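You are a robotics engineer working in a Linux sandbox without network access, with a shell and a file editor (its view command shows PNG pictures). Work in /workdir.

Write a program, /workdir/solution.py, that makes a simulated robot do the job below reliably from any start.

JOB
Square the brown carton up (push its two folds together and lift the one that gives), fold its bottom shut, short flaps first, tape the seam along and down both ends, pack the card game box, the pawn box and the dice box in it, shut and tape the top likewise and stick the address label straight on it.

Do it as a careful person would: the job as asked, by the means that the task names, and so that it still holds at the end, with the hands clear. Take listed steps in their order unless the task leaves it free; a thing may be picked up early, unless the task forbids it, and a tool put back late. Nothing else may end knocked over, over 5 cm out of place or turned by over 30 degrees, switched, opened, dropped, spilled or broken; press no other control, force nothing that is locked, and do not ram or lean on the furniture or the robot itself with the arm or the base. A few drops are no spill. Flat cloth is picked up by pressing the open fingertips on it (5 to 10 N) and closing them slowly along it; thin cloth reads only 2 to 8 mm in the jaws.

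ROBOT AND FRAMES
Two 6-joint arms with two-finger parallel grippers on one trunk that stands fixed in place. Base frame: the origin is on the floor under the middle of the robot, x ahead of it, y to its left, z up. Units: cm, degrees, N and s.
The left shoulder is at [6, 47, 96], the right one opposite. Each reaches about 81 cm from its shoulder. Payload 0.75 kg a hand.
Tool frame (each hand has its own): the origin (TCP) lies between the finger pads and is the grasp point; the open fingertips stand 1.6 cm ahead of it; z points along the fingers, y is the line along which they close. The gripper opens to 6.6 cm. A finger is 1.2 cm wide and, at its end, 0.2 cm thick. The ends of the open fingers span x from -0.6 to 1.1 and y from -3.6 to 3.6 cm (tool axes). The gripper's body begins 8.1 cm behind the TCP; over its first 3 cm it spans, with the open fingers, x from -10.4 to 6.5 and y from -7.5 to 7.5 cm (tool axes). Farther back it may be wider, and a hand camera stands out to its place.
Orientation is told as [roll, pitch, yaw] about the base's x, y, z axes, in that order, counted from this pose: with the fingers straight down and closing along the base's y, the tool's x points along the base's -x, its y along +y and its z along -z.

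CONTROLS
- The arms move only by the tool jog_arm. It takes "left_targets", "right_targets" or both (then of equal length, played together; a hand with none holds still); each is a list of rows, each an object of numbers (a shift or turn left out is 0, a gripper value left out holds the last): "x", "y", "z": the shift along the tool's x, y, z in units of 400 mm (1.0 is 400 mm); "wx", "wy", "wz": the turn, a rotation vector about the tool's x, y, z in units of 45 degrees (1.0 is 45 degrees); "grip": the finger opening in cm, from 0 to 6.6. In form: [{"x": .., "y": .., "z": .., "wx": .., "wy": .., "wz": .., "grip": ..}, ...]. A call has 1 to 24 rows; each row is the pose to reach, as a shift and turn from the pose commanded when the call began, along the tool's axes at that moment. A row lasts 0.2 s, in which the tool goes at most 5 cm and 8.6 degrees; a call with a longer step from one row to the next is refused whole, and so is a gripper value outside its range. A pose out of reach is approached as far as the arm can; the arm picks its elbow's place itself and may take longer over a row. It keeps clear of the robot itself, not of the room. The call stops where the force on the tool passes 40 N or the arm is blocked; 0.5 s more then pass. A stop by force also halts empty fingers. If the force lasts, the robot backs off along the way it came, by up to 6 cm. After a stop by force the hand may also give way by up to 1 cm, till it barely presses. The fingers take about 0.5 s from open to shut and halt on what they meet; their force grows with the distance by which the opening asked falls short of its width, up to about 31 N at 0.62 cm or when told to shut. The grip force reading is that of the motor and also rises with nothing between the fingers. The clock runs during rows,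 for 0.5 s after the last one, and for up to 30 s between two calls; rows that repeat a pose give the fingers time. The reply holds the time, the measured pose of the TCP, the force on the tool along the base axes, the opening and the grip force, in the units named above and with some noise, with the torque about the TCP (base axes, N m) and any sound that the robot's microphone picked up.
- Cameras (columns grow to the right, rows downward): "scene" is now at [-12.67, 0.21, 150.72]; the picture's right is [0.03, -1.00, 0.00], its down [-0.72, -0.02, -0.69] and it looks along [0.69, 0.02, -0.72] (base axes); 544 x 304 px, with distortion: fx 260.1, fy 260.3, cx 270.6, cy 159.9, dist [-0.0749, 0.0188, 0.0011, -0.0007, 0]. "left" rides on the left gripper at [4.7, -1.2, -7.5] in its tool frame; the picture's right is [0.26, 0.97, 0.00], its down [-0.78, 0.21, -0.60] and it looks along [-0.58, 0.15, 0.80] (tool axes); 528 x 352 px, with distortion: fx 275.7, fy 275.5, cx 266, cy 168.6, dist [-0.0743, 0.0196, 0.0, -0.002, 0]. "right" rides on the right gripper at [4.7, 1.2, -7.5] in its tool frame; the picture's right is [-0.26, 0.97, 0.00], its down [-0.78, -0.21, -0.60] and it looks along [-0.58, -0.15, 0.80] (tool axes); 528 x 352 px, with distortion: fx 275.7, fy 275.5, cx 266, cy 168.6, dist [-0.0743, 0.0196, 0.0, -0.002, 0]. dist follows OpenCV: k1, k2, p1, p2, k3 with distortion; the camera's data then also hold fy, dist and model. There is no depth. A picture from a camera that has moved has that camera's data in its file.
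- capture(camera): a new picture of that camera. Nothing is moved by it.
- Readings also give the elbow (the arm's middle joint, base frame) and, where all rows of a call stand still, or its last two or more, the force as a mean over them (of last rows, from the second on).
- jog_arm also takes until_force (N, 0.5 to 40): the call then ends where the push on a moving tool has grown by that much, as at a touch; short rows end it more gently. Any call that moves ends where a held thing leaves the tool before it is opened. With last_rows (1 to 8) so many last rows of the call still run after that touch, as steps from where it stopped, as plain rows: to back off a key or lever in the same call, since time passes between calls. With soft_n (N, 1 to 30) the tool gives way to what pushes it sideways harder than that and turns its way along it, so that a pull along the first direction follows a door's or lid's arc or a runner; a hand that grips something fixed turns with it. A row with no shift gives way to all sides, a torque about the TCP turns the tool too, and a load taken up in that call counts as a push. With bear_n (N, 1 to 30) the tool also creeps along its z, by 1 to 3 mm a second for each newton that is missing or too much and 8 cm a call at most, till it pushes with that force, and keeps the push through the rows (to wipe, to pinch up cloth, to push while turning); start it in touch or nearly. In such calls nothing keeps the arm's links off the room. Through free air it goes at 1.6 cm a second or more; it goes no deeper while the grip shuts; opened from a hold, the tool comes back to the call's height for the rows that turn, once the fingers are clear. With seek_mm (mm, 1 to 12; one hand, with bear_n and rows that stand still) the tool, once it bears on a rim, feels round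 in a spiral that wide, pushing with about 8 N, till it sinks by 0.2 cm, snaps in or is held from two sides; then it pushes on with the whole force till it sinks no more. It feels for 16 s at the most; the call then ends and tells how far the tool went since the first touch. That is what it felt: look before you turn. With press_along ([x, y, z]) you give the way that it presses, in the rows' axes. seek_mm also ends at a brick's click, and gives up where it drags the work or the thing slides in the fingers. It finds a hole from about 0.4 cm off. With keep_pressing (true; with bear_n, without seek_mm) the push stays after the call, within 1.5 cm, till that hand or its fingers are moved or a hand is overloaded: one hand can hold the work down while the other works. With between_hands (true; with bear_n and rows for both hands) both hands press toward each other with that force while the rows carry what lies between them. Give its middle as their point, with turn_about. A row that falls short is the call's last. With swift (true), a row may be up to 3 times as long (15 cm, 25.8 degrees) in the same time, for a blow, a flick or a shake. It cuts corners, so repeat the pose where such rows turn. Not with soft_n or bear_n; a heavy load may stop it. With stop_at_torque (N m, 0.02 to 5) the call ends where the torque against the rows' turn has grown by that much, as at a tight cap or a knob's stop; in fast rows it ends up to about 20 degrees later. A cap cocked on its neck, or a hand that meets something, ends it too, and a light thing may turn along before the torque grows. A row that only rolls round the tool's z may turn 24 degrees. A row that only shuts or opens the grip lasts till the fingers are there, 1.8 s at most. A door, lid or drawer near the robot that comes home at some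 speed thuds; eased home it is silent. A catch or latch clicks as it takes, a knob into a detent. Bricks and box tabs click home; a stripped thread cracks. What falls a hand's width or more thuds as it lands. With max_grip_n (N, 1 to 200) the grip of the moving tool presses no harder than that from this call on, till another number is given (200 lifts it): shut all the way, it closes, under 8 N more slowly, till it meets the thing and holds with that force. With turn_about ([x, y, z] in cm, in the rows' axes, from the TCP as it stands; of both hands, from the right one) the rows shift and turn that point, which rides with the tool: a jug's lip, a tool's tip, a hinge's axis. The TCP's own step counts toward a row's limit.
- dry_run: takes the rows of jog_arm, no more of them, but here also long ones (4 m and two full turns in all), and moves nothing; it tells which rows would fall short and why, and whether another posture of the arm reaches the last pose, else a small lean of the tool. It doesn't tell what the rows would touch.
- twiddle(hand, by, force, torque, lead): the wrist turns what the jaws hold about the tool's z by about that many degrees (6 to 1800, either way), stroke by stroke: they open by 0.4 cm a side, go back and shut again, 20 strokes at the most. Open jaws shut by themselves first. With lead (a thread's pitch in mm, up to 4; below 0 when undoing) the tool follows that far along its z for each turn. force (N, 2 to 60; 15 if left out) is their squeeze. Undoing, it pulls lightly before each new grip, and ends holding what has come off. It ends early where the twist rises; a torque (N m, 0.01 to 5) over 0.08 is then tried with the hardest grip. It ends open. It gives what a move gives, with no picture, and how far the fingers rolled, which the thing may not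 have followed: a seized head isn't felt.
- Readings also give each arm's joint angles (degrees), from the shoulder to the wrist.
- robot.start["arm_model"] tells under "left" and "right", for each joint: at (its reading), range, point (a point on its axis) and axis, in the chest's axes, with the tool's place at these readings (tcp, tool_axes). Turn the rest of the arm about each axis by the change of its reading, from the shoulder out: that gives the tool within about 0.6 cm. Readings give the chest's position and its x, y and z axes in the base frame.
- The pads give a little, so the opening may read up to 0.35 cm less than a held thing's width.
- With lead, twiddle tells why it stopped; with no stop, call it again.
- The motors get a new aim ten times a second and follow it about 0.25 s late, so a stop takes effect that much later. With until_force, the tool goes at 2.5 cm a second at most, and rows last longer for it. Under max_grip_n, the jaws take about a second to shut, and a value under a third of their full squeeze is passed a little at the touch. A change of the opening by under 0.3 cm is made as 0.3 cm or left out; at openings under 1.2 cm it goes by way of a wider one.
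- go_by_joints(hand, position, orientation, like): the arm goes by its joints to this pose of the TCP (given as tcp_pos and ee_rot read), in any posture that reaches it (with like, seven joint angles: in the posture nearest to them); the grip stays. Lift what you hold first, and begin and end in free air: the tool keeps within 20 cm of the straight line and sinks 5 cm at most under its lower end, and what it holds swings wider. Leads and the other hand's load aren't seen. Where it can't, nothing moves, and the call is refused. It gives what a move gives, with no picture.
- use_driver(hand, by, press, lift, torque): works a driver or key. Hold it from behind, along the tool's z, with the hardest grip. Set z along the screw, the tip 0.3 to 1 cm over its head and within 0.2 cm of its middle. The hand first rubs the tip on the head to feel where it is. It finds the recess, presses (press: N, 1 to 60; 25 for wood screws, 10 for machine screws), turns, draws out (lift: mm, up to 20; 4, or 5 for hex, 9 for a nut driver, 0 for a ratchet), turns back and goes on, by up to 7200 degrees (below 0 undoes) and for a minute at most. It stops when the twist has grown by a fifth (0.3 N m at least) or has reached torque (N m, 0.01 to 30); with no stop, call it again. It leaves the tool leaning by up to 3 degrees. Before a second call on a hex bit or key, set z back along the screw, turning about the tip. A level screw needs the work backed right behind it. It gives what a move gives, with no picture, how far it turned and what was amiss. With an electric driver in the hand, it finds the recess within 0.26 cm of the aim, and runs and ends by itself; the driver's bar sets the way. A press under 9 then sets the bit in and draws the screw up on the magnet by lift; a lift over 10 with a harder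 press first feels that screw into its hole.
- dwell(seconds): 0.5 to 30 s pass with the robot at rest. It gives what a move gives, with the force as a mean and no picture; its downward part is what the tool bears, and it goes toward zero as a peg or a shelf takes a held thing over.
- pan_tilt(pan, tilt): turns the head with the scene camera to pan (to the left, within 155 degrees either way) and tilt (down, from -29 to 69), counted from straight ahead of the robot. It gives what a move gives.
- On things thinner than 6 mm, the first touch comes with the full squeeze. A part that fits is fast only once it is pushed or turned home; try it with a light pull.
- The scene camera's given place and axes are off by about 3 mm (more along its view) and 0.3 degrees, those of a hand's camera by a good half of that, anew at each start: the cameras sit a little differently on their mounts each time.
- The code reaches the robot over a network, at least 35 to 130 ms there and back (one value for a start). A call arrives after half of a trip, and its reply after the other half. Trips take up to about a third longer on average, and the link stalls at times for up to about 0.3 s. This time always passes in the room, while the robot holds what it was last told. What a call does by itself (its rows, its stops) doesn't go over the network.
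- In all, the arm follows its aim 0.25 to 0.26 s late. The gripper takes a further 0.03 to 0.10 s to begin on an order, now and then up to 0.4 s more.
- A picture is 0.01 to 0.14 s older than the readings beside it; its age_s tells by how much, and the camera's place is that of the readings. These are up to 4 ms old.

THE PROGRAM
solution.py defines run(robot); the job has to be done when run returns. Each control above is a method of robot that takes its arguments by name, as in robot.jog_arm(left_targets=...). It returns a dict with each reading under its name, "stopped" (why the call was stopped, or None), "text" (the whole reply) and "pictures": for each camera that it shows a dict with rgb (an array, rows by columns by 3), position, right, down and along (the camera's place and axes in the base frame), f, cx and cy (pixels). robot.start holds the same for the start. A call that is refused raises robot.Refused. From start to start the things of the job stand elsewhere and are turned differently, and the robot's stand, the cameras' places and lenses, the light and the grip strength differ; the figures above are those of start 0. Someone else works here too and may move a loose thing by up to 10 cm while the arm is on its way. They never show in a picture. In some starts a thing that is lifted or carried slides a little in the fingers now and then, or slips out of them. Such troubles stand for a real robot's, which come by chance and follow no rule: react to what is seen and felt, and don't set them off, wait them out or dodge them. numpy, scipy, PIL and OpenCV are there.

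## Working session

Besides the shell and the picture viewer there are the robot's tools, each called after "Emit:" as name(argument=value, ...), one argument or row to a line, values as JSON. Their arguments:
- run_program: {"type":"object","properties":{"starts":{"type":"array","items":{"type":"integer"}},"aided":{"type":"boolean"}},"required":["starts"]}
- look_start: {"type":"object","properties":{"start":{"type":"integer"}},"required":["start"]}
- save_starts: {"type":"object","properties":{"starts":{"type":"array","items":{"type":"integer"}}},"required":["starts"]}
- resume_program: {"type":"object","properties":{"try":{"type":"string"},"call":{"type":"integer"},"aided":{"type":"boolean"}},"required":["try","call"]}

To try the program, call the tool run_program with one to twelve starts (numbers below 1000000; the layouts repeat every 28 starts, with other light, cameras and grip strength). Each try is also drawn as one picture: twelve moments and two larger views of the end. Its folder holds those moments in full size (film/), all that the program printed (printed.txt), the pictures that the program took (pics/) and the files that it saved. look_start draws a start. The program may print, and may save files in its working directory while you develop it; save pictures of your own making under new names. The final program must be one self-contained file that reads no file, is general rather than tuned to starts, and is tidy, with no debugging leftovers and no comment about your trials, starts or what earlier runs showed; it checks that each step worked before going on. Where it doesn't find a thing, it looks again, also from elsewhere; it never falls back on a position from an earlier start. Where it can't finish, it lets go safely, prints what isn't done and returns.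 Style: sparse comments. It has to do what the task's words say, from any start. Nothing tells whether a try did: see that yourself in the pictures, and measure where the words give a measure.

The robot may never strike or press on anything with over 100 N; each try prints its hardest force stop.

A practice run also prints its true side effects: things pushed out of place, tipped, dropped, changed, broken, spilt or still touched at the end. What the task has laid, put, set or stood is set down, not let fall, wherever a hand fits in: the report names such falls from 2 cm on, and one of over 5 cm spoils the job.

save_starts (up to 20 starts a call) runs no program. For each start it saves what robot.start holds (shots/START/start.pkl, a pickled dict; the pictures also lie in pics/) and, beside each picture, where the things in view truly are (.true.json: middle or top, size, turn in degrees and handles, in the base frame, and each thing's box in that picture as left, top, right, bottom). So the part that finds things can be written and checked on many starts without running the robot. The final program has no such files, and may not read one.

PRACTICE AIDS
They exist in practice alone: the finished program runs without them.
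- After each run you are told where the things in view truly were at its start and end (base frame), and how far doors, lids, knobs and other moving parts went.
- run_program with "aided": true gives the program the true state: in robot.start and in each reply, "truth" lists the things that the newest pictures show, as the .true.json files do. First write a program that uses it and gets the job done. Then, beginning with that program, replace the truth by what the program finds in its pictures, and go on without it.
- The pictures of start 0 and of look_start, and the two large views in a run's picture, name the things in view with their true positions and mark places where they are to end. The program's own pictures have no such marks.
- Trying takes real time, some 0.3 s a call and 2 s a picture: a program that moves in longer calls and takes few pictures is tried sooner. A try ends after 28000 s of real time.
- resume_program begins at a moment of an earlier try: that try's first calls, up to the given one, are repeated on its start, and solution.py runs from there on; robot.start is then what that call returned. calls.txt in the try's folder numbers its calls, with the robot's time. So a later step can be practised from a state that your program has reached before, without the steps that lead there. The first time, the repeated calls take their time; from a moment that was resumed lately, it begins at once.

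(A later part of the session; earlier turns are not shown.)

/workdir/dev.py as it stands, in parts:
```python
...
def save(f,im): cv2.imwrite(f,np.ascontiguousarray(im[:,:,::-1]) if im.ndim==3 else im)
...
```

```bash
cd /workdir && cat src/10_geom.py src/20_arm.py
```

```text
"""Squares a carton, tapes its bottom, packs it, tapes its top and labels it. Units: cm, degrees."""
import copy

import cv2
import numpy as np
from scipy.optimize import least_squares
from scipy.spatial.transform import Rotation

X, Y, Z = np.eye(3)
DOWN = np.diag([-1.0, 1.0, -1.0])
TABLE = 75.9


class Failed(Exception):
    pass


def vec(*a):
    return np.array(a, float)


def unit(v):
    return np.asarray(v, float) / np.linalg.norm(v)


def turn(w):
    return cv2.Rodrigues(np.radians(np.asarray(w, float)))[0]


def turn_of(R):
    return Rotation.from_matrix(R).as_rotvec(degrees=True)


def from_rpy(angles):
    return Rotation.from_euler('xyz', angles, degrees=True).as_matrix() @ DOWN


def to_rpy(R):
    return Rotation.from_matrix(R @ DOWN).as_euler('xyz', degrees=True)


def aim(z, y):
    """Axes with this z and a y as near to the given one as can be."""
    z = unit(z)
    y = unit(y - z * (z @ y))
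    return np.column_stack([np.cross(y, z), y, z])


def sind(a):
    return np.sin(np.radians(a))


def cosd(a):
    return np.cos(np.radians(a))


def wrap(a, period=360):
    return (a + period / 2) % period - period / 2


class Pose:
    def __init__(self, p=(0, 0, 0), R=np.eye(3)):
        self.p, self.R = np.array(p, float), np.array(R, float)

    def __matmul__(self, other):
        if isinstance(other, Pose):
            return Pose(self.p + self.R @ other.p, self.R @ other.R)
        return self.p + np.asarray(other, float) @ self.R.T

    def inv(self):
        return Pose(-self.R.T @ self.p, self.R.T)

    def shifted(self, d):
        return Pose(self.p + d, self.R)

    def turned(self, w, about=None):
        about = self.p if about is None else about
        return Pose(about + turn(w) @ (self.p - about), turn(w) @ self.R)

    def nudged(self, x):
        return Pose(self.p + x[3:6], turn(x[:3]) @ self.R)

    def minus(self, other):
        return np.r_[turn_of(self.R @ other.R.T), self.p - other.p]

    def toward(self, other, part):
        return self.nudged(other.minus(self) * part)

    @property
    def yaw(self):
        return np.degrees(np.arctan2(self.R[1, 0], self.R[0, 0]))


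def flat_pose(x, y, yaw, z=TABLE):
    return Pose((x, y, z), turn(Z * yaw))


class Camera:
    def __init__(self, picture):
        self.rgb = np.asarray(picture['rgb'])
        self.image = self.rgb.astype(np.float32)
        axes = np.column_stack([picture[k] for k in ('right', 'down', 'along')])
        self.pose = Pose(picture['position'], Rotation.from_matrix(axes).as_matrix())
        self.f = vec(picture['f'], picture.get('fy', picture['f']))
        self.centre = vec(picture['cx'], picture['cy'])
        self.dist = np.array(picture.get('dist', np.zeros(5)), float)

    def at(self, pose):
        other = copy.copy(self)
        other.pose = pose
        return other

    def project(self, points):
        c = (points - self.pose.p) @ self.pose.R
        depth = np.maximum(c[..., 2], 1e-3)
        x, y = c[..., 0] / depth, c[..., 1] / depth
        k1, k2, p1, p2, k3 = self.dist
        r2 = np.minimum(x * x + y * y, 2.5)
        gain = 1 + r2 * (k1 + r2 * (k2 + r2 * k3))
        u = x * gain + 2 * p1 * x * y + p2 * (r2 + 2 * x * x)
        v = y * gain + 2 * p2 * x * y + p1 * (r2 + 2 * y * y)
        return np.clip(np.stack([u, v], -1) * self.f + self.centre, -3000, 3000)

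    def rays(self, pixels):
        K = np.array([[self.f[0], 0, self.centre[0]], [0, self.f[1], self.centre[1]], [0, 0, 1]])
        flat = cv2.undistortPoints(np.asarray(pixels, float).reshape(-1, 1, 2), K, self.dist).reshape(-1, 2)
        return np.c_[flat, np.ones(len(flat))] @ self.pose.R.T

    def on_level(self, pixels, z):
        rays = self.rays(pixels)
        return self.pose.p + rays * (z - self.pose.p[2]) / rays[:, 2:]

    def pixels(self, uv, image=None):
        """Values at these pixels; not a number outside the picture."""
        image = self.image if image is None else image
        uv = np.asarray(uv, np.float32)
        flat = uv.reshape(-1, 2)
        padded = np.resize(flat, (len(flat) // 1024 + 1, 1024, 2))
        out = cv2.remap(image, padded, None, cv2.INTER_LINEAR, borderMode=cv2.BORDER_CONSTANT,
                        borderValue=(np.nan,) * 4)
        return out.reshape(-1, *image.shape[2:])[:len(flat)].reshape(*uv.shape[:-1], *image.shape[2:])

    def sample(self, points, image=None):
        return self.pixels(self.project(points), image)

    def across(self, points, tangents, reach, half=0.4):
        """Colour profiles across lines, in half pixels from their left to their right as seen."""
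        uv = self.project(points)
        along = self.project(points + tangents * half) - uv
        normal = np.c_[-along[:, 1], along[:, 0]] / (np.linalg.norm(along, axis=1, keepdims=True) + 1e-9)
        steps = np.arange(-reach, reach + 0.01, 0.5)[None, :, None] * normal[:, None]
        profiles = sum(self.pixels((uv + k * along)[:, None] + steps) for k in (-1, -0.5, 0, 0.5, 1)) / 5
        return uv, normal, profiles


def peaks(response):
    """Offset (pixels from the middle) and height of each profile's best inner peak."""
    response = np.nan_to_num(response)
    rows, best = np.arange(len(response)), response.argmax(1)
    inner = np.clip(best, 1, response.shape[1] - 2)
    a, b, c = (response[rows, inner + k] for k in (-1, 0, 1))
    fine = np.clip(0.5 * (a - c) / (a - 2 * b + c - 1e-9), -0.5, 0.5)
    return (inner + fine - (response.shape[1] - 1) / 2) / 2, np.where(best == inner, b, 0)


def saturation(rgb):
    return (rgb.max(-1) - rgb.min(-1)) / (rgb.max(-1) + 5)


def tip(p, R, at=(0, 0, 1.6)):
    """The tool pose that puts the fingertips, or another point of the tool, at p."""
    return Pose(np.asarray(p, float) - R @ np.asarray(at, float), R)


JOINTS = [0, 1, 3, 4, 5, 6]
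# Degrees by which a joint trails: by friction alone, and per kg m of load by friction and by giving way.
LAG = vec(0.17, 0.27, 0.25, 0.22, 0.18, 0.28)
LOAD_LAG = vec(0.0, 0.8, 0.7, 2.0, 1.0, 1.0)
SAG = vec(3.0, 1.35, 1.35, 4.0, 3.0, 4.0)
STIFFNESS = vec(1.05, 4.6, 4.0, 0.6, 1.1, 0.18)  # N m per degree
MOST_STRAIN = vec(3.0, 0.0, 0.0, 2.0, 1.2, 1.0)
# Joint offsets, then the camera's turn and shift on its mount, then the shift of the arm's foot.
CALIBRATION_SPREAD = np.r_[[2.5] * 6, [0.2] * 3, [0.2] * 3, 0.7, 0.7, 0.15]


class Arm:
    """Kinematics of one arm, with what pictures of the board have told about its errors."""

    def __init__(self, name, start):
        model, chest = start['arm_model'][name], np.array(start['chest position'], float)
        self.name, self.side = name, 1 if name == 'left' else -1
        self.home = np.array(model['at'])[JOINTS]
        self.limits = np.array(model['range'])[JOINTS]
        self.points = np.array(model['point'])[JOINTS] + chest
        self.axes = np.array([unit(model['axis'][j]) for j in JOINTS])
        self.tool = Pose(model['tcp'] + chest, Rotation.from_matrix(np.array(model['tool_axes']).T).as_matrix())
        self.errors = np.zeros(len(CALIBRATION_SPREAD))
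        self.doubt = np.diag(CALIBRATION_SPREAD ** 2)
        self.load, self.contact = (0.0, np.zeros(3)), Z
        self.trim = np.zeros(6)
        self.read(start)
        self.mount = self.reading.inv() @ Camera(start['pictures'][name]).pose
        self.restart()

    def read(self, reply):
        self.reading = Pose(reply[self.name + '_tcp_pos'], from_rpy(reply[self.name + '_ee_rot']))
        self.joints = np.array(reply[self.name + '_joint angles'])[JOINTS]
        self.force = np.array(reply[self.name + '_ft_force'])
        self.opening = reply[self.name + '_gripper_width']

    def restart(self, command=None):
        self.command = self.reading if command is None else command
        self.goal, self.goal_joints = self.pose, self.joints + self.errors[:6]
        self.lead, self.push, self.strain = np.zeros(6), np.zeros(3), np.zeros(6)

    def chain(self, q):
        R, t, points, axes = np.eye(3), np.zeros(3), [], []
        for point, axis, angle in zip(self.points, self.axes, q - self.home):
            points.append(R @ point + t)
            axes.append(R @ axis)
            step = turn(axis * angle)
            t, R = t + R @ (point - step @ point), R @ step
        return Pose(t, R) @ self.tool, np.array(points), np.array(axes)

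    @property
    def bounds(self):
        return self.limits.T + self.errors[:6] + [[2], [-2]]

    def solve(self, pose, q, rounds=30, free_wrist=False):
        """True joint angles near q for this pose, and how far they miss it."""
        pose = pose.shifted(-self.errors[12:])
        low, high = self.bounds + free_wrist * np.outer([-999, 999], [0, 0, 0, 1, 1, 1])
        for _ in range(rounds):
            now, points, axes = self.chain(q)
            miss = np.r_[pose.p - now.p, 20 * cv2.Rodrigues(pose.R @ now.R.T)[0].ravel()]
            if np.linalg.norm(miss) < 0.01:
                break
            J = np.vstack([np.cross(axes, now.p - points).T, 20 * axes.T])
            step = np.degrees(J.T @ np.linalg.solve(J @ J.T + 0.3 * np.eye(6), miss))
            q = np.clip(q + step / max(1, np.abs(step).max() / 20), low, high)
        return q, np.linalg.norm(miss)

    def postures(self, pose):
        """The joint angles for this pose with the wrist bent either way."""
        wrist = pose @ (-20 * Z) - self.points[1]
        seed = vec(-self.side * np.degrees(np.arctan2(wrist[1], wrist[0])), 10, 90, 0, 60, 0)
        q, miss = self.solve(pose, seed, rounds=80, free_wrist=True)
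        both = [wrap(q), wrap(q * [1, 1, 1, 1, -1, 1] + [0, 0, 0, 180, 0, 180])]
        return [q for q, miss in (self.solve(pose, q) for q in both) if miss < 0.3]

    def follow(self, q, poses):
        """Joint angles along straight legs through the poses; None if out of reach or if the wrist would whirl."""
        track = [q]
        for a, b in zip(poses, poses[1:]):
            gap = b.minus(a)
            count = int(max(np.linalg.norm(gap[:3]) / 8, np.linalg.norm(gap[3:]) / 3)) + 1
            for i in range(count):
                q, miss = self.solve(a.toward(b, (i + 1) / count), q)
                if miss > 0.5 or np.abs(q - track[-1]).max() > 25:
                    return None
                track.append(q)
        return np.array(track)

    def best_track(self, poses):
        """The easiest way through the poses from any posture, with its cost."""
        tracks = [t for t in (self.follow(q, poses) for q in self.postures(poses[0])) if t is not None]
        costs = [np.abs(np.diff(t, axis=0)).max(initial=0) + np.abs(t[0] - self.goal_joints).max() / 20
                 + np.maximum(15 - np.minimum(t - self.bounds[0], self.bounds[1] - t), 0).max() for t in tracks]
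        return (tracks[np.argmin(costs)], min(costs)) if tracks else (None, np.inf)

    def true_pose(self, errors):
        change = self.chain(self.joints + errors[:6])[0].minus(self.chain(self.joints)[0])
        return self.reading.nudged(change).shifted(errors[12:])

    @property
    def pose(self):
        return self.true_pose(self.errors)

    @property
    def eye(self):
        return self.mount.nudged(self.errors[6:12])

    def camera_pose(self, errors=None):
        errors = self.errors if errors is None else errors
        return self.true_pose(errors) @ self.mount.nudged(errors[6:12])

    def learn(self, seen, spread):
        """Kalman update with a camera pose measured on the board."""
        noise = spread + np.diag(np.repeat([0.15, 0.08], 3) ** 2)
        errors = self.errors.copy()
        for _ in range(2):
            guess = self.camera_pose(errors)
            H = np.array([self.camera_pose(errors + 0.1 * e).minus(guess) * 10 for e in np.eye(len(errors))]).T
            gain = self.doubt @ H.T @ np.linalg.inv(H @ self.doubt @ H.T + noise)
            errors = self.errors + gain @ (seen.minus(guess) + H @ (errors - self.errors))
        change = errors - self.errors
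        self.errors, self.doubt = errors, self.doubt - gain @ H @ self.doubt
        self.goal_joints = self.goal_joints + change[:6]
        self.goal = self.chain(self.goal_joints)[0].shifted(errors[12:])

    def levers(self, q):
        tool, points, axes = self.chain(q)
        return np.cross(axes, tool @ self.contact - points) / 100

    def torques(self, q):
        """What the weight of the arm and its load puts on each joint (kg m)."""
        tool, points, axes = self.chain(q)
        masses = ((0.8, 0.35 * points[1] + 0.65 * points[2], 2), (0.75, (points[2] + tool @ (-20 * Z)) / 2, 3),
                  (0.8, tool @ (-11 * Z), 6), (self.load[0], tool @ self.load[1], 6))
        return sum(mass * np.cross(axes, at - points)[:, 2] * (np.arange(6) < joints) for mass, at, joints in masses) / -100

    def twist(self):
        """The torque (N m) that the hand exerts about its own axis, from how far that joint trails."""
        ahead = self.solve(self.command.shifted(self.errors[12:]), self.joints)[0]
        return STIFFNESS[5] * (ahead[5] - self.joints[5])

    def needed_strain(self):
        """How far to lead the soft joints so that they stop giving way to the present load."""
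        miss = self.goal_joints - self.joints - self.errors[:6]
        return np.clip(self.strain + 0.8 * miss, -MOST_STRAIN, MOST_STRAIN)

    def plan(self, poses, push, strain, ramp):
        """For each pose the push (N), the joint angles, the side of their friction, and the pose to command."""
        q, lead, steps = self.goal_joints, self.lead, []
        efforts = np.linspace(np.r_[self.push, self.strain], np.r_[push, strain], ramp + 1)
        for k, pose in enumerate(poses):
            push, strain = np.split(efforts[min(k + 1, ramp)], [3])
            after, miss = self.solve(pose, q)
            if miss > 1.5:
                raise Failed(f'the {self.name} hand cannot reach {np.round(pose.p)}')
            torques = self.torques(after)
            q, lead = after, np.clip(lead + 6 * (after - q), -1, 1)
            ahead = lead * (LAG + LOAD_LAG * np.abs(torques)) - SAG * torques + self.trim
            ahead = ahead + self.levers(q) @ push / STIFFNESS + strain
            steps.append((pose, push, strain, q, lead, self.chain(q - self.errors[:6] + ahead)[0]))
        return steps

    def row(self, command, grip):
        local = self.command.inv() @ command
        values = np.r_[local.p / 40, turn_of(local.R) / 45]
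        row = dict(zip(('x', 'y', 'z', 'wx', 'wy', 'wz'), map(float, values)))
        return row if grip is None else dict(row, grip=float(grip))


class Body:
    """Both arms and the cameras, moved along paths of true poses."""

    def __init__(self, robot):
        self.robot = robot
        self.left, self.right = Arm('left', robot.start), Arm('right', robot.start)

    def take(self, reply):
        self.left.read(reply)
        self.right.read(reply)
        return reply

    def drive(self, paths, speed=15.0, grip=None, push=None, firm=False, spin=32.0, **options):
        """Plays {arm: poses} together at this speed (cm/s); tells why it stopped, if it did."""
        fine, ramp = {arm: [arm.goal] for arm in paths}, 0
        pushes = {arm: np.zeros(3) if push is None else push.get(arm, np.zeros(3)) for arm in paths}
        change = max(np.linalg.norm(pushes[arm] - arm.push) for arm in paths)
        for k in range(max(map(len, paths.values()))):
            legs = {arm: (fine[arm][-1], poses[min(k, len(poses) - 1)]) for arm, poses in paths.items()}
            gaps = [b.minus(a) for a, b in legs.values()]
            count = max(max(np.linalg.norm(g[3:]) / speed, np.linalg.norm(g[:3]) / spin) for g in gaps)
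            count = max(1, int(np.ceil(max(count / 0.2, 0 if k else change / 2.5) - 1e-6)))
            ramp = ramp or count
            for arm, (a, b) in legs.items():
                fine[arm] += [a.toward(b, (i + 1) / count) for i in range(count)]
        plans = {arm: arm.plan(poses[1:], pushes[arm], arm.needed_strain() * firm, ramp) for arm, poses in fine.items()}
        grips = grip if isinstance(grip, dict) else dict.fromkeys(paths, grip)
        for first in range(0, len(next(iter(plans.values()))), 24):
            parts = {arm: steps[first:first + 24] for arm, steps in plans.items()}
            rows = {arm.name + '_targets': [arm.row(step[-1], grips.get(arm)) for step in part]
                    for arm, part in parts.items()}
            reply = self.take(self.robot.jog_arm(**rows, **options))
            for arm, part in parts.items():
                arm.goal, arm.push, arm.strain, arm.goal_joints, arm.lead, arm.command = part[-1]
                if reply['stopped']:
                    arm.restart()
            if reply['stopped']:
                return reply['stopped']
        return None

    def move(self, arm, *poses, **options):
        return self.drive({arm: poses}, **options)

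    def settle(self, *arms, within=0.2, tries=2):
        """Trims the command until the readings are at the goal; for free air only."""
        for _ in range(tries):
            misses = {arm: arm.goal.minus(arm.pose) for arm in arms}
            off = [arm for arm, m in misses.items() if np.linalg.norm(m * np.repeat([0.2, 1], 3)) > within]
            if not off:
                return
            for arm in off:
                miss = arm.goal_joints - arm.joints - arm.errors[:6]
                miss[np.abs(miss) < 0.12] = 0
                arm.trim = np.clip(arm.trim + 0.7 * miss * (np.abs(arm.lead) == 1), -1.5, 1.5)
                arm.lead = np.where(miss == 0, arm.lead, np.sign(miss))
            self.drive({arm: [arm.goal] for arm in off})

    def grip(self, arm, opening, **options):
        row = arm.row(arm.command, opening)
        return self.take(self.robot.jog_arm(**{arm.name + '_targets': [row] * 3}, **options))['stopped']

    def jump(self, arm, pose, like=None):
        """Goes by the joints, which also makes the commanded pose known."""
        q, _ = arm.solve(pose, arm.goal_joints if like is None else like, rounds=100)
        q = q - arm.errors[:6]
        command = arm.chain(q)[0]
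        reply = self.take(self.robot.go_by_joints(hand=arm.name, position=command.p.tolist(),
                                                  orientation=to_rpy(command.R).tolist(),
                                                  like=np.insert(q, 2, 0).tolist()))
        arm.restart(None if reply['stopped'] else command)
        if reply['stopped']:
            raise Failed(f'the {arm.name} arm was stopped: {reply["stopped"]}')
        arm.goal, arm.goal_joints = pose, q + arm.errors[:6]

    def reach(self, arm, pose, then=(), **options):
        """Goes to the pose in a posture from which the further poses can be followed."""
        track, _ = arm.best_track([pose, *then])
        if track is None:
            raise Failed(f'the {arm.name} arm has no posture for the work at {np.round(pose.p)}')
        straight = arm.follow(arm.goal_joints, [arm.goal, pose])
        if straight is None or np.abs(straight[-1] - track[0]).max() > 20:
            self.jump(arm, pose, track[0])
        return self.move(arm, pose, **options)

    def picture(self, name):
        return Camera(self.robot.capture(camera=name)['pictures'][name])
```

Emit:
resume_program(
  try="048_start0",
  call=162,
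  aided=true,
)

```text
start 0: the program ran to its end; ended at 275 s after 26 calls; force stops 0; side effects: swap carton front bottom is still touched; swap gun is still touched; picture: runs/049_start0/film.png
truly, at the start (base frame, cm): card game box middle [38.0, 9.3, 77.0], turned -94.0 degrees; brown carton inside top [42.0, -8.8, 84.2], turned -97.0 degrees; pawn box middle [53.7, 5.5, 77.4], turned -16.0 degrees; dice box middle [33.9, 17.3, 76.9], turned -115.0 degrees; address label middle [60.5, 16.8, 83.4], turned -97.0 degrees; brown carton front bottom flap middle [37.4, -8.3, 76.1], turned to 0.0 degrees (shut 90.0, open 0.0); brown carton left bottom flap middle [38.1, -5.3, 76.7], turned to 0.0 degrees (shut 90.0, open 0.0); brown carton back bottom flap middle [35.6, -24.2, 77.0], turned to 0.0 degrees (shut 90.0, open 0.0); brown carton left wall middle [46.8, -6.3, 76.7], turned to 2.0 degrees (shut 90.0, open 0.0); brown carton back wall middle [44.6, -25.2, 77.0], turned to 178.0 degrees (shut 90.0, open 0.0); packing board middle [47.5, -17.5, 75.4], turned -97.0 degrees; label feeder middle [63.1, 16.5, 79.6], turned -97.0 degrees; brown carton left top flap middle [55.5, -7.3, 76.7], turned to 0.0 degrees (shut 90.0, open 0.0); brown carton front top flap middle [55.5, -10.4, 76.1], turned to 0.0 degrees (shut 90.0, open 0.0); brown carton back top flap middle [53.7, -26.2, 77.0], turned to 0.0 degrees (shut 90.0, open 0.0)
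truly, at the end (base frame, cm): brown carton middle [44.6, -7.4, 89.0], turned 158.0 degrees; card game box middle [38.0, 9.3, 77.0], turned -94.0 degrees; pawn box middle [54.8, 5.1, 77.4], turned -13.0 degrees; dice box middle [33.9, 17.3, 76.9], turned -115.0 degrees; address label middle [60.5, 16.8, 83.4], turned -97.0 degrees; brown carton front bottom flap middle [43.1, -11.1, 94.1], turned to 90.5 degrees (shut 90.0, open 0.0); blue tape gun middle [30.0, -11.4, 107.3], turned -145.0 degrees; brown carton right bottom flap middle [34.8, -12.3, 93.3], turned to 95.3 degrees (shut 90.0, open 0.0); brown carton left bottom flap middle [48.0, -17.5, 93.4], turned to 94.5 degrees (shut 90.0, open 0.0); brown carton back bottom flap middle [39.6, -19.0, 95.9], turned to 64.5 degrees (shut 90.0, open 0.0); brown carton right wall middle [31.0, -10.7, 89.0], turned to 88.9 degrees (shut 90.0, open 0.0); brown carton front top flap middle [44.6, -7.5, 79.9], turned to 1.3 degrees (shut 90.0, open 0.0); brown carton back wall middle [38.2, -22.4, 89.0], turned to 91.1 degrees (shut 90.0, open 0.0); brown carton right top flap middle [31.0, -10.7, 80.3], turned to 0.0 degrees (shut 90.0, open 0.0); packing board middle [47.5, -17.5, 75.4], turned -97.0 degrees; label feeder middle [63.1, 16.5, 79.6], turned -97.0 degrees
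truly, parts that move: brown carton front bottom flap turns from 90 (shut) to 0 (open) degrees: 0 at the start, 0 to 90.5 on the way, 90.5 at the end; brown carton left bottom flap turns from 90 (shut) to 0 (open) degrees: 0 at the start, 0 to 94.5 on the way, 94.5 at the end; brown carton back bottom flap turns from 90 (shut) to 0 (open) degrees: 0 at the start, 0 to 90.6 on the way, 64.5 at the end; brown carton left wall turns from 90 (shut) to 0 (open) degrees: 2 at the start, 2 to 88.9 on the way, 88.9 at the end; brown carton back wall turns from 90 (shut) to 0 (open) degrees: 178 at the start, 91.1 to 178 on the way, 91.1 at the end; brown carton left top flap turns from 90 (shut) to 0 (open) degrees: 0 at the start, 0 to 0 on the way, 0 at the end; brown carton front top flap turns from 90 (shut) to 0 (open) degrees: 0 at the start, 0 to 1.3 on the way, 1.3 at the end; brown carton back top flap turns from 90 (shut) to 0 (open) degrees: 0 at the start, 0 to 1 on the way, 0.3 at the end
```

```bash
cd /workdir && ./lg; cat mk lg see; cat src/90_dev.py
```

```text
runs/049_start0
[163] [ 12.9  -6.  102.    0.    0. ] is [12.68  0.31 -5.95] e 102 skew 0.0 N 0.3 Fz -5.1 w 2.17 
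[164] [ 12.6  -6.  102.   -3.    0. ] is [12.62  0.03 -6.06] e 101 skew 1.0 N 2.9 Fz -4.0 w 2.18 
[165] [ 12.6  -6.  102.   -5.    0. ] is [12.61  0.29 -5.83] e 100 skew 2.75 N 4.9 Fz -4.5 w 2.23 
[166] [ 12.6  -6.  102.   -6.    0. ] is [12.6   0.38 -5.82] e 100 skew 5.25 N 5.6 Fz -5.4 w 2.27 
[167] [ 12.6  -6.  102.   -6.5   0. ] is [12.61  0.53 -5.98] e 99 skew 8.5 N 6.4 Fz -3.9 w 2.38 
[168] [ 12.6  -4.5 102.   -6.5   0. ] is [12.63  0.71 -4.68] e 98 skew 12.25 N 7.0 Fz -5.6 w 2.48 
[169] [ 12.6  -3.  102.   -6.5   0. ] is [12.62  0.71 -3.15] e 99 skew 15.0 N 7.4 Fz -6.4 w 2.58 rip
[170] [ 12.6  -1.5 102.   -6.5   0. ] is [12.3   0.57 -1.46] e 100 skew 16.0 N 8.0 Fz -5.7 w 2.65 
[171] [ 12.6  -0.2 102.   -6.5   0. ] is [12.08  0.65  0.02] e 101 skew 16.0 N 7.8 Fz -7.9 w 2.66 
[172] [ 12.6  -0.2 100.   -2.5   0. ] is [12.11  0.21 -0.13] e 100 skew 16.0 N 1.1 Fz -1.6 w 2.67 
[173]   C [ 41.7 -14.9  89.1] yaw -21.9 z [ 0.  0. -1.] th 87.6 bottom l=94 r=96 f=90 b=90 top r=0 b=1
[173]   gun in hand: centre [-0.49  1.61  0.21] handle [ 0.35 -1.07 -0.53] roller by arm [ 48.57 -17.41  96.39]
[173]   gun {'centre': [59.7, -22.3, 106.6], 'yaw': -167.0, 'tilt': 85} []
[174] [10.9 -0.2 98.   0.   0. ] is [12.12 -0.39 -0.5 ] e 96 skew 16.0 N 1.0 Fz -2.2 w 2.67 
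[175] [10.9  2.1 95.   0.   0. ] is [10.86  0.23  2.49] e 94 skew 16.0 N -0.2 Fz -3.8 w 2.17 
[176] [10.9  1.5 90.   0.   0. ] is [10.9  -0.08  1.38] e 90 skew 16.0 N -0.5 Fz -2.4 w 2.17 
[177] [10.9  1.5 85.   0.  -7. ] is [10.75 -0.76  0.92] e 85 skew 16.0 N 22.9 Fz 3.2 w 2.17 
[178] SOUND heard: snap
[178] [ 9.   1.5 80.  -1.  -7. ] is [ 7.92 -0.64  1.27] e 81 skew 16.0 N -17.7 Fz 5.9 w 2.17 snap
[180] l tip [44.2 -9.5 95. ] miss [ 0.1 -0.4 -0.2  0.2  0.1  0.4] tw -0.09 F [ 0.4 -0.6 18.7] w 3.99
[181]   C [ 41.7 -14.7  89. ] yaw -22.2 z [ 0.  0. -1.] th 88.8 bottom l=94 r=97 f=90 b=91 top r=0 b=0
[181]   gun in hand: centre [ 0.78 -0.13  0.46] handle [ 0.65 -0.02 -0.28] roller by arm [ 43.79 -16.27  96.1 ]
[181]   gun {'centre': [49.5, -19.2, 108.7], 'yaw': -169.0, 'tilt': 84} []
[182] [ 5.   1.5 75.  -1.  -7. ] is [ 3.44 -0.23  1.67] e 77 skew 16.0 N -10.2 Fz 6.9 w 2.17 
[183] [ 1.   1.5 75.  -1.  -7. ] is [-0.46 -0.2   1.64] e 77 skew 16.0 N -5.9 Fz 7.5 w 2.17 
[184] [-3.   1.5 75.  -1.  -7. ] is [-4.57 -0.23  1.66] e 77 skew 16.0 N -5.6 Fz 7.8 w 2.17 
[185] [-7.   1.5 75.  -1.  -7. ] is [-8.89 -0.92 -0.06] e 78 skew 16.0 N -2.6 Fz -1.3 w 2.17 
[186] [-10.6   1.5  75.   -1.   -7. ] is [-12.22  -1.    -0.2 ] e 77 skew 16.0 N 2.8 Fz -2.3 w 2.17 
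[187]   C [ 41.8 -14.7  89. ] yaw -22.0 z [-0.  0. -1.] th 88.9 bottom l=94 r=95 f=90 b=64 top r=0 b=0
[187]   gun in hand: centre [ 0.81 -0.06  0.41] handle [ 0.7   0.12 -0.25] roller by arm [24.98 -9.18 94.26]
[187]   gun {'centre': [30.0, -11.4, 107.3], 'yaw': -145.0, 'tilt': 84} []
[188] real time 119.13
#!/bin/bash
# mk exp.py [run call]
cd /workdir; { cat src/[1-9]*.py; if [ -n "$2" ]; then echo "RESUME = ('$2', $3)"; else echo "RESUME = None"; fi; cat exp/common.py $1; } > solution.py; python3 -m py_compile solution.py
[ -n "$2" ] && [ -z "$NODRY" ] && python3 dry.py
#!/bin/bash
cd /workdir; D=$(ls -d runs/* | tail -1); echo $D; cat $D/log.txt
#!/bin/bash
# see [cols scale]: montage of the last run's pictures
cd /workdir; D=$(ls -d runs/* | tail -1); python3 mont.py tmp/m.png ${1:-3} ${2:-1} $(ls $D/pics/*.png | grep -v '/000_' | tail -${3:-12})


import pickle, os, sys, time
np.set_printoptions(linewidth=200, suppress=True, precision=2)


class Spy:
    """Dev only: counts calls, logs replies and snapshots the job before each call."""
    def __init__(s, robot, n=0):
        s.r, s.n, s.job, s.snaps, s.log, s.start, s.Refused, s.truth, s.pics = robot, n, None, {}, [], robot.start, robot.Refused, {}, {}
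        s.note(robot.start)
    def note(s, r):
        s.fresh = {t['name']: t for t in r.get('truth', [])}; s.truth.update(s.fresh)
    def snap(s):
        if s.job is not None:
            d = {k: v for k, v in s.job.__dict__.items() if k != 'robot' and not isinstance(v, Camera)}
            s.snaps[s.n] = pickle.dumps(pack(d))
    def __getattr__(s, name):
        def call(**kw):
            s.snap(); r = getattr(s.r, name)(**kw); s.n += 1; s.note(r)
            e = {k: v for k, v in r.items() if k not in ('pictures', 'text', 'truth')}
            e.update(n=s.n, call=name, kw={k: v for k, v in kw.items() if 'targets' not in k}, truth=dict(s.fresh), fn=[f.name for f in __import__('traceback').extract_stack()[-6:-1]])
            if r.get('stopped'): P('STOPPED', name, r['stopped'])
            for line in r.get('text', '').split('\n')[:0 if r.get('heard') == 'rip' else 99]:
                if 'sound' in line or 'heard' in line: P('SOUND', line)
            for c, p in r.get('pictures', {}).items(): s.pics[s.n] = (c, p)
            s.log.append(e); s.last = r
            return r
        return call


def pack(o):
    if isinstance(o, dict): return {k: pack(v) for k, v in o.items()}
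    if type(o) in (list, tuple): return type(o)(pack(v) for v in o)
    if type(o).__name__ in CLASSES: return {'__class__': type(o).__name__, **pack(o.__dict__)}
    return o
def unpack(o):
    if isinstance(o, dict) and '__class__' in o:
        c = globals()[o['__class__']]; x = c.__new__(c); x.__dict__.update({k: unpack(v) for k, v in o.items() if k != '__class__'}); return x
    if isinstance(o, dict): return {k: unpack(v) for k, v in o.items()}
    if type(o) in (list, tuple): return type(o)(unpack(v) for v in o)
    return o
CLASSES = [k for k, v in list(globals().items()) if isinstance(v, type) and v.__module__ == __name__]
LINES = []
def P(*a):
    LINES.append(f'[{SPY.n}] ' + ' '.join(str(np.round(x, 2)) if isinstance(x, (np.ndarray, float)) else str(x) for x in a))
def T(*names):
    for k, t in SPY.truth.items():
        if any(n in k for n in names): P('  T' if k in SPY.fresh else '  t(old)', k.replace('brown carton', 'bc'), *[f'{a}={t[a]}' for a in ('centre', 'yaw', 'tilt', 'now', 'axis') if a in t])
def ANG():
    f = {k[13:]: t['now'] for k, t in SPY.fresh.items() if 'now' in t}
    w = [v if 'back' not in k else 180 - v for k, v in f.items() if 'wall' in k]
    P('  wall', round(w[0], 1) if w else None, *[e + ' ' + ' '.join(f"{s[0]}={f[f'{s} {e} flap']:.0f}" for s in ('left', 'right', 'front', 'back') if f'{s} {e} flap' in f) for e in ('bottom', 'top')])
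def Q(*arms):
    for a in arms: P(a.name, 'q', a.joints)
def S(*arms):
    for a in arms: P(a.name[0], 'tip', np.round(a.pose @ (1.6 * Z), 1), 'miss', np.round(a.pose.minus(a.goal), 1), 'tw', round(a.twist(), 2), 'F', a.force, 'w', a.opening)


def run(robot):
    global SPY
    t0 = time.time()
    SPY = Spy(robot, RESUME[1] if RESUME else 0)
    if RESUME:
        old = pickle.load(open(f'/workdir/runs/{RESUME[0]}/dev.pkl', 'rb'))
        job = Job.__new__(Job); job.__dict__.update(unpack(pickle.loads(old['snaps'][RESUME[1]]))); job.robot = SPY
        for a in (job.left, job.right):
            for k, v in dict(load=(0.0, np.zeros(3)), push=np.zeros(3), contact=Z, strain=np.zeros(6)).items(): a.__dict__.setdefault(k, v)
        SPY.snaps = {k: v for k, v in old['snaps'].items() if k <= RESUME[1]}
        for e in old['log']:
            if e['n'] <= RESUME[1]:
                SPY.truth.update(e['truth']); SPY.log.append(e)
                if sum('brown carton ' in k for k in e['truth']) > 5: SPY.seen = e['truth']
    else:
        job = Job(SPY)
    SPY.job = job
    try:
        experiment(job)
    except Exception:
        import traceback; P(traceback.format_exc()[-1200:])
    SPY.snap()
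    pickle.dump(dict(snaps=SPY.snaps, log=SPY.log, pics=SPY.pics), open('dev.pkl', 'wb'))
    P('real time', time.time() - t0)
    open('log.txt', 'w').write('\n'.join(LINES) + '\n')


def true_carton(job=None, fresh=None):
    f = {k[13:]: t for k, t in (fresh or SPY.fresh or SPY.seen).items() if k.startswith('brown carton ') and 'now' in t}
    w = [t['now'] if 'back' not in k else 180 - t['now'] for k, t in f.items() if 'wall' in k]
    c = Carton(Pose(), w[0]); a, b = [], []
    old = {k[13:]: t for k, t in SPY.truth.items() if k.startswith('brown carton ') and 'flap' in k} if not fresh else {}
    for k, t in {**old, **f}.items():
        if 'flap' in k: c.flaps[k.split()[0], TOP if 'top' in k else BOTTOM] = t['now']
    for k, t in f.items():
        side = k.split()[0]
        if 'wall' in k: m, _, _, n = c.wall(side); a.append(m + 0.2 * n); b.append(t['centre'])
        else:
            h, d, _ = c.flap(side, TOP if 'top' in k else BOTTOM); a += [h, h + 4 * d]; b += [t['pivot'], t['centre']]
    a, b = np.array(a), np.array(b)
    R = Rotation.align_vectors(b - b.mean(0), a - a.mean(0))[0].as_matrix()
    c.pose = Pose(b.mean(0) - R @ a.mean(0), R); c.fit = np.abs(c.pose @ a - b).max()
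    if job is not None: c.pose = c.pose.shifted(true_offset(job))
    return c
def true_offset(job):
    t = SPY.truth['packing board']['centre']
    return np.r_[job.board.p[:2] - t[:2], 0]
def TC(job, look=True):
    if look: job.picture('scene')
    if not SPY.fresh and 'planned' in job.__dict__: return job.planned
    try: c = true_carton(job)
    except Exception as e: P('no carton truth', e); return job.__dict__.get('carton')
    f = {k[13:] for k in SPY.fresh}
    P('  C', np.round(c.pose.p, 1), 'yaw', round(c.pose.yaw, 1), 'z', c.pose.R[:, 2], 'th', round(c.angle, 1), *[e + ' ' + ' '.join(f"{s[0]}={c.flaps[s, k]:.0f}" for s in ('left', 'right', 'front', 'back') if f'{s} {e} flap' in f) for e, k in (('bottom', BOTTOM), ('top', TOP))])
    return c
```

View /workdir/runs/049_start0/film.png

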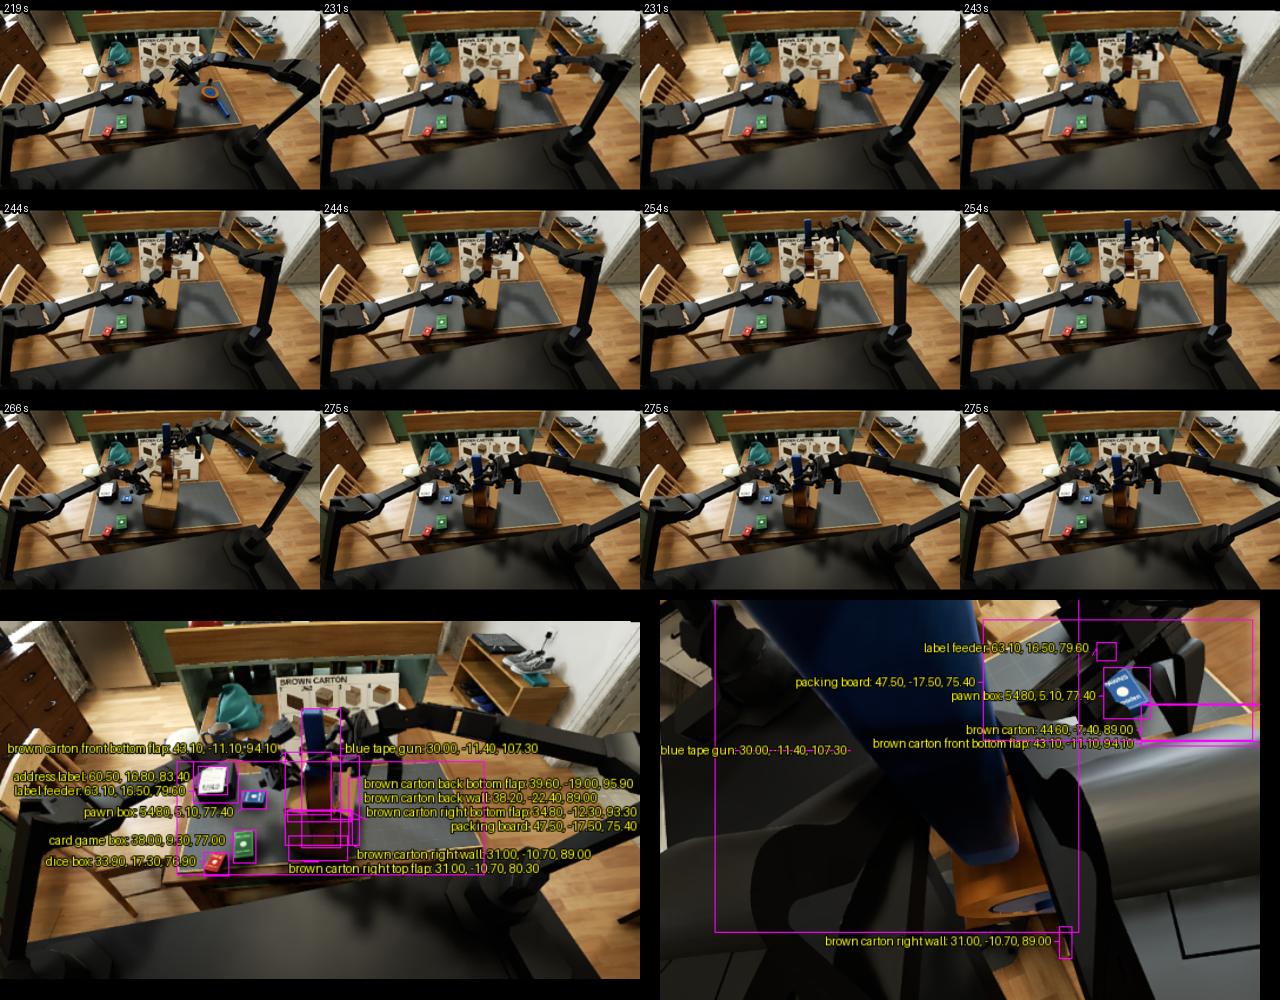

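```bash
cd /workdir && ls runs/049_start0/pics runs/049_start0/film; tail -30 runs/049_start0/calls.txt | cut -c1-200; cat mont.py; python3 - <<'E'
from PIL import Image
import glob
fs=sorted(glob.glob('runs/049_start0/pics/*.png'))
print(fs)
ims=[]
for f in fs:
    if '000_' in f: continue
    im=Image.open(f)
    if 'scene' in f: im=im.crop((200,60,380,240)).resize((720,720),Image.LANCZOS)
    else: im=im.rotate(180).resize((1080,720))
    ims.append(im)
W=1800;H=1440
m=Image.new('RGB',(W,H))
x=y=0
for im in ims:
    if x+im.width>W: x=0;y+=720
    m.paste(im,(x,y));x+=im.width
m.save('tmp/m.png')
E
```

```text
runs/049_start0/film:
00_219s.png
01_231s.png
02_231s.png
03_243s.png
04_244s.png
05_244s.png
06_254s.png
07_254s.png
08_266s.png
09_275s.png
10_275s.png
11_275s.png

runs/049_start0/pics:
205_scene.json
205_scene.png
216_scene.json
216_scene.png
224_scene.json
224_scene.png
230_scene.json
230_scene.png
231_left.json
231_left.png
159 242.2 s jog_arm
160 242.9 s jog_arm
161 243.7 s jog_arm
162 243.8 s capture
163 245.1 s jog_arm
164 246.1 s jog_arm
165 246.9 s jog_arm
166 247.7 s jog_arm
167 248.5 s jog_arm
168 249.7 s jog_arm
169 250.8 s jog_arm
170 252.1 s jog_arm
171 253.2 s jog_arm
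172 254.2 s jog_arm
173 254.3 s capture
174 255.7 s jog_arm
175 257.8 s jog_arm
176 258.9 s jog_arm
177 260.1 s jog_arm
178 262.0 s jog_arm
179 264.6 s jog_arm
180 266.1 s jog_arm
181 266.2 s capture
182 268.3 s jog_arm
183 269.9 s jog_arm
184 271.4 s jog_arm
185 273.0 s jog_arm
186 274.6 s jog_arm
187 274.6 s capture
188 274.6 s capture
#!/usr/bin/env python3
"""mont.py out.png cols scale files...   (hand pictures are turned by 180 degrees)"""
import sys,cv2,numpy as np,os
out,cols,sc=sys.argv[1],int(sys.argv[2]),float(sys.argv[3])
ims=[]
for f in sys.argv[4:]:
    crop=None
    if ':' in f: f,c=f.split(':'); crop=list(map(int,c.split(',')))
    im=cv2.imread(f)
    b=os.path.basename(f)
    if ('left' in b or 'right' in b) and '/pics/' in f: im=im[::-1,::-1]
    if crop: im=im[crop[1]:crop[3],crop[0]:crop[2]]
    im=cv2.resize(im,None,fx=sc,fy=sc,interpolation=cv2.INTER_CUBIC if sc>1 else cv2.INTER_AREA)
    cv2.putText(im,b[:-4],(3,14),0,0.5,(0,255,255),1)
    ims.append(im)
H=max(i.shape[0] for i in ims);W=max(i.shape[1] for i in ims)
rows=(len(ims)+cols-1)//cols
o=np.zeros((rows*H,cols*W,3),np.uint8)
for k,i in enumerate(ims): o[k//cols*H:k//cols*H+i.shape[0],k%cols*W:k%cols*W+i.shape[1]]=i
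cv2.imwrite(out,o)
['runs/049_start0/pics/205_scene.png', 'runs/049_start0/pics/216_scene.png', 'runs/049_start0/pics/224_scene.png', 'runs/049_start0/pics/230_scene.png', 'runs/049_start0/pics/231_left.png']
```

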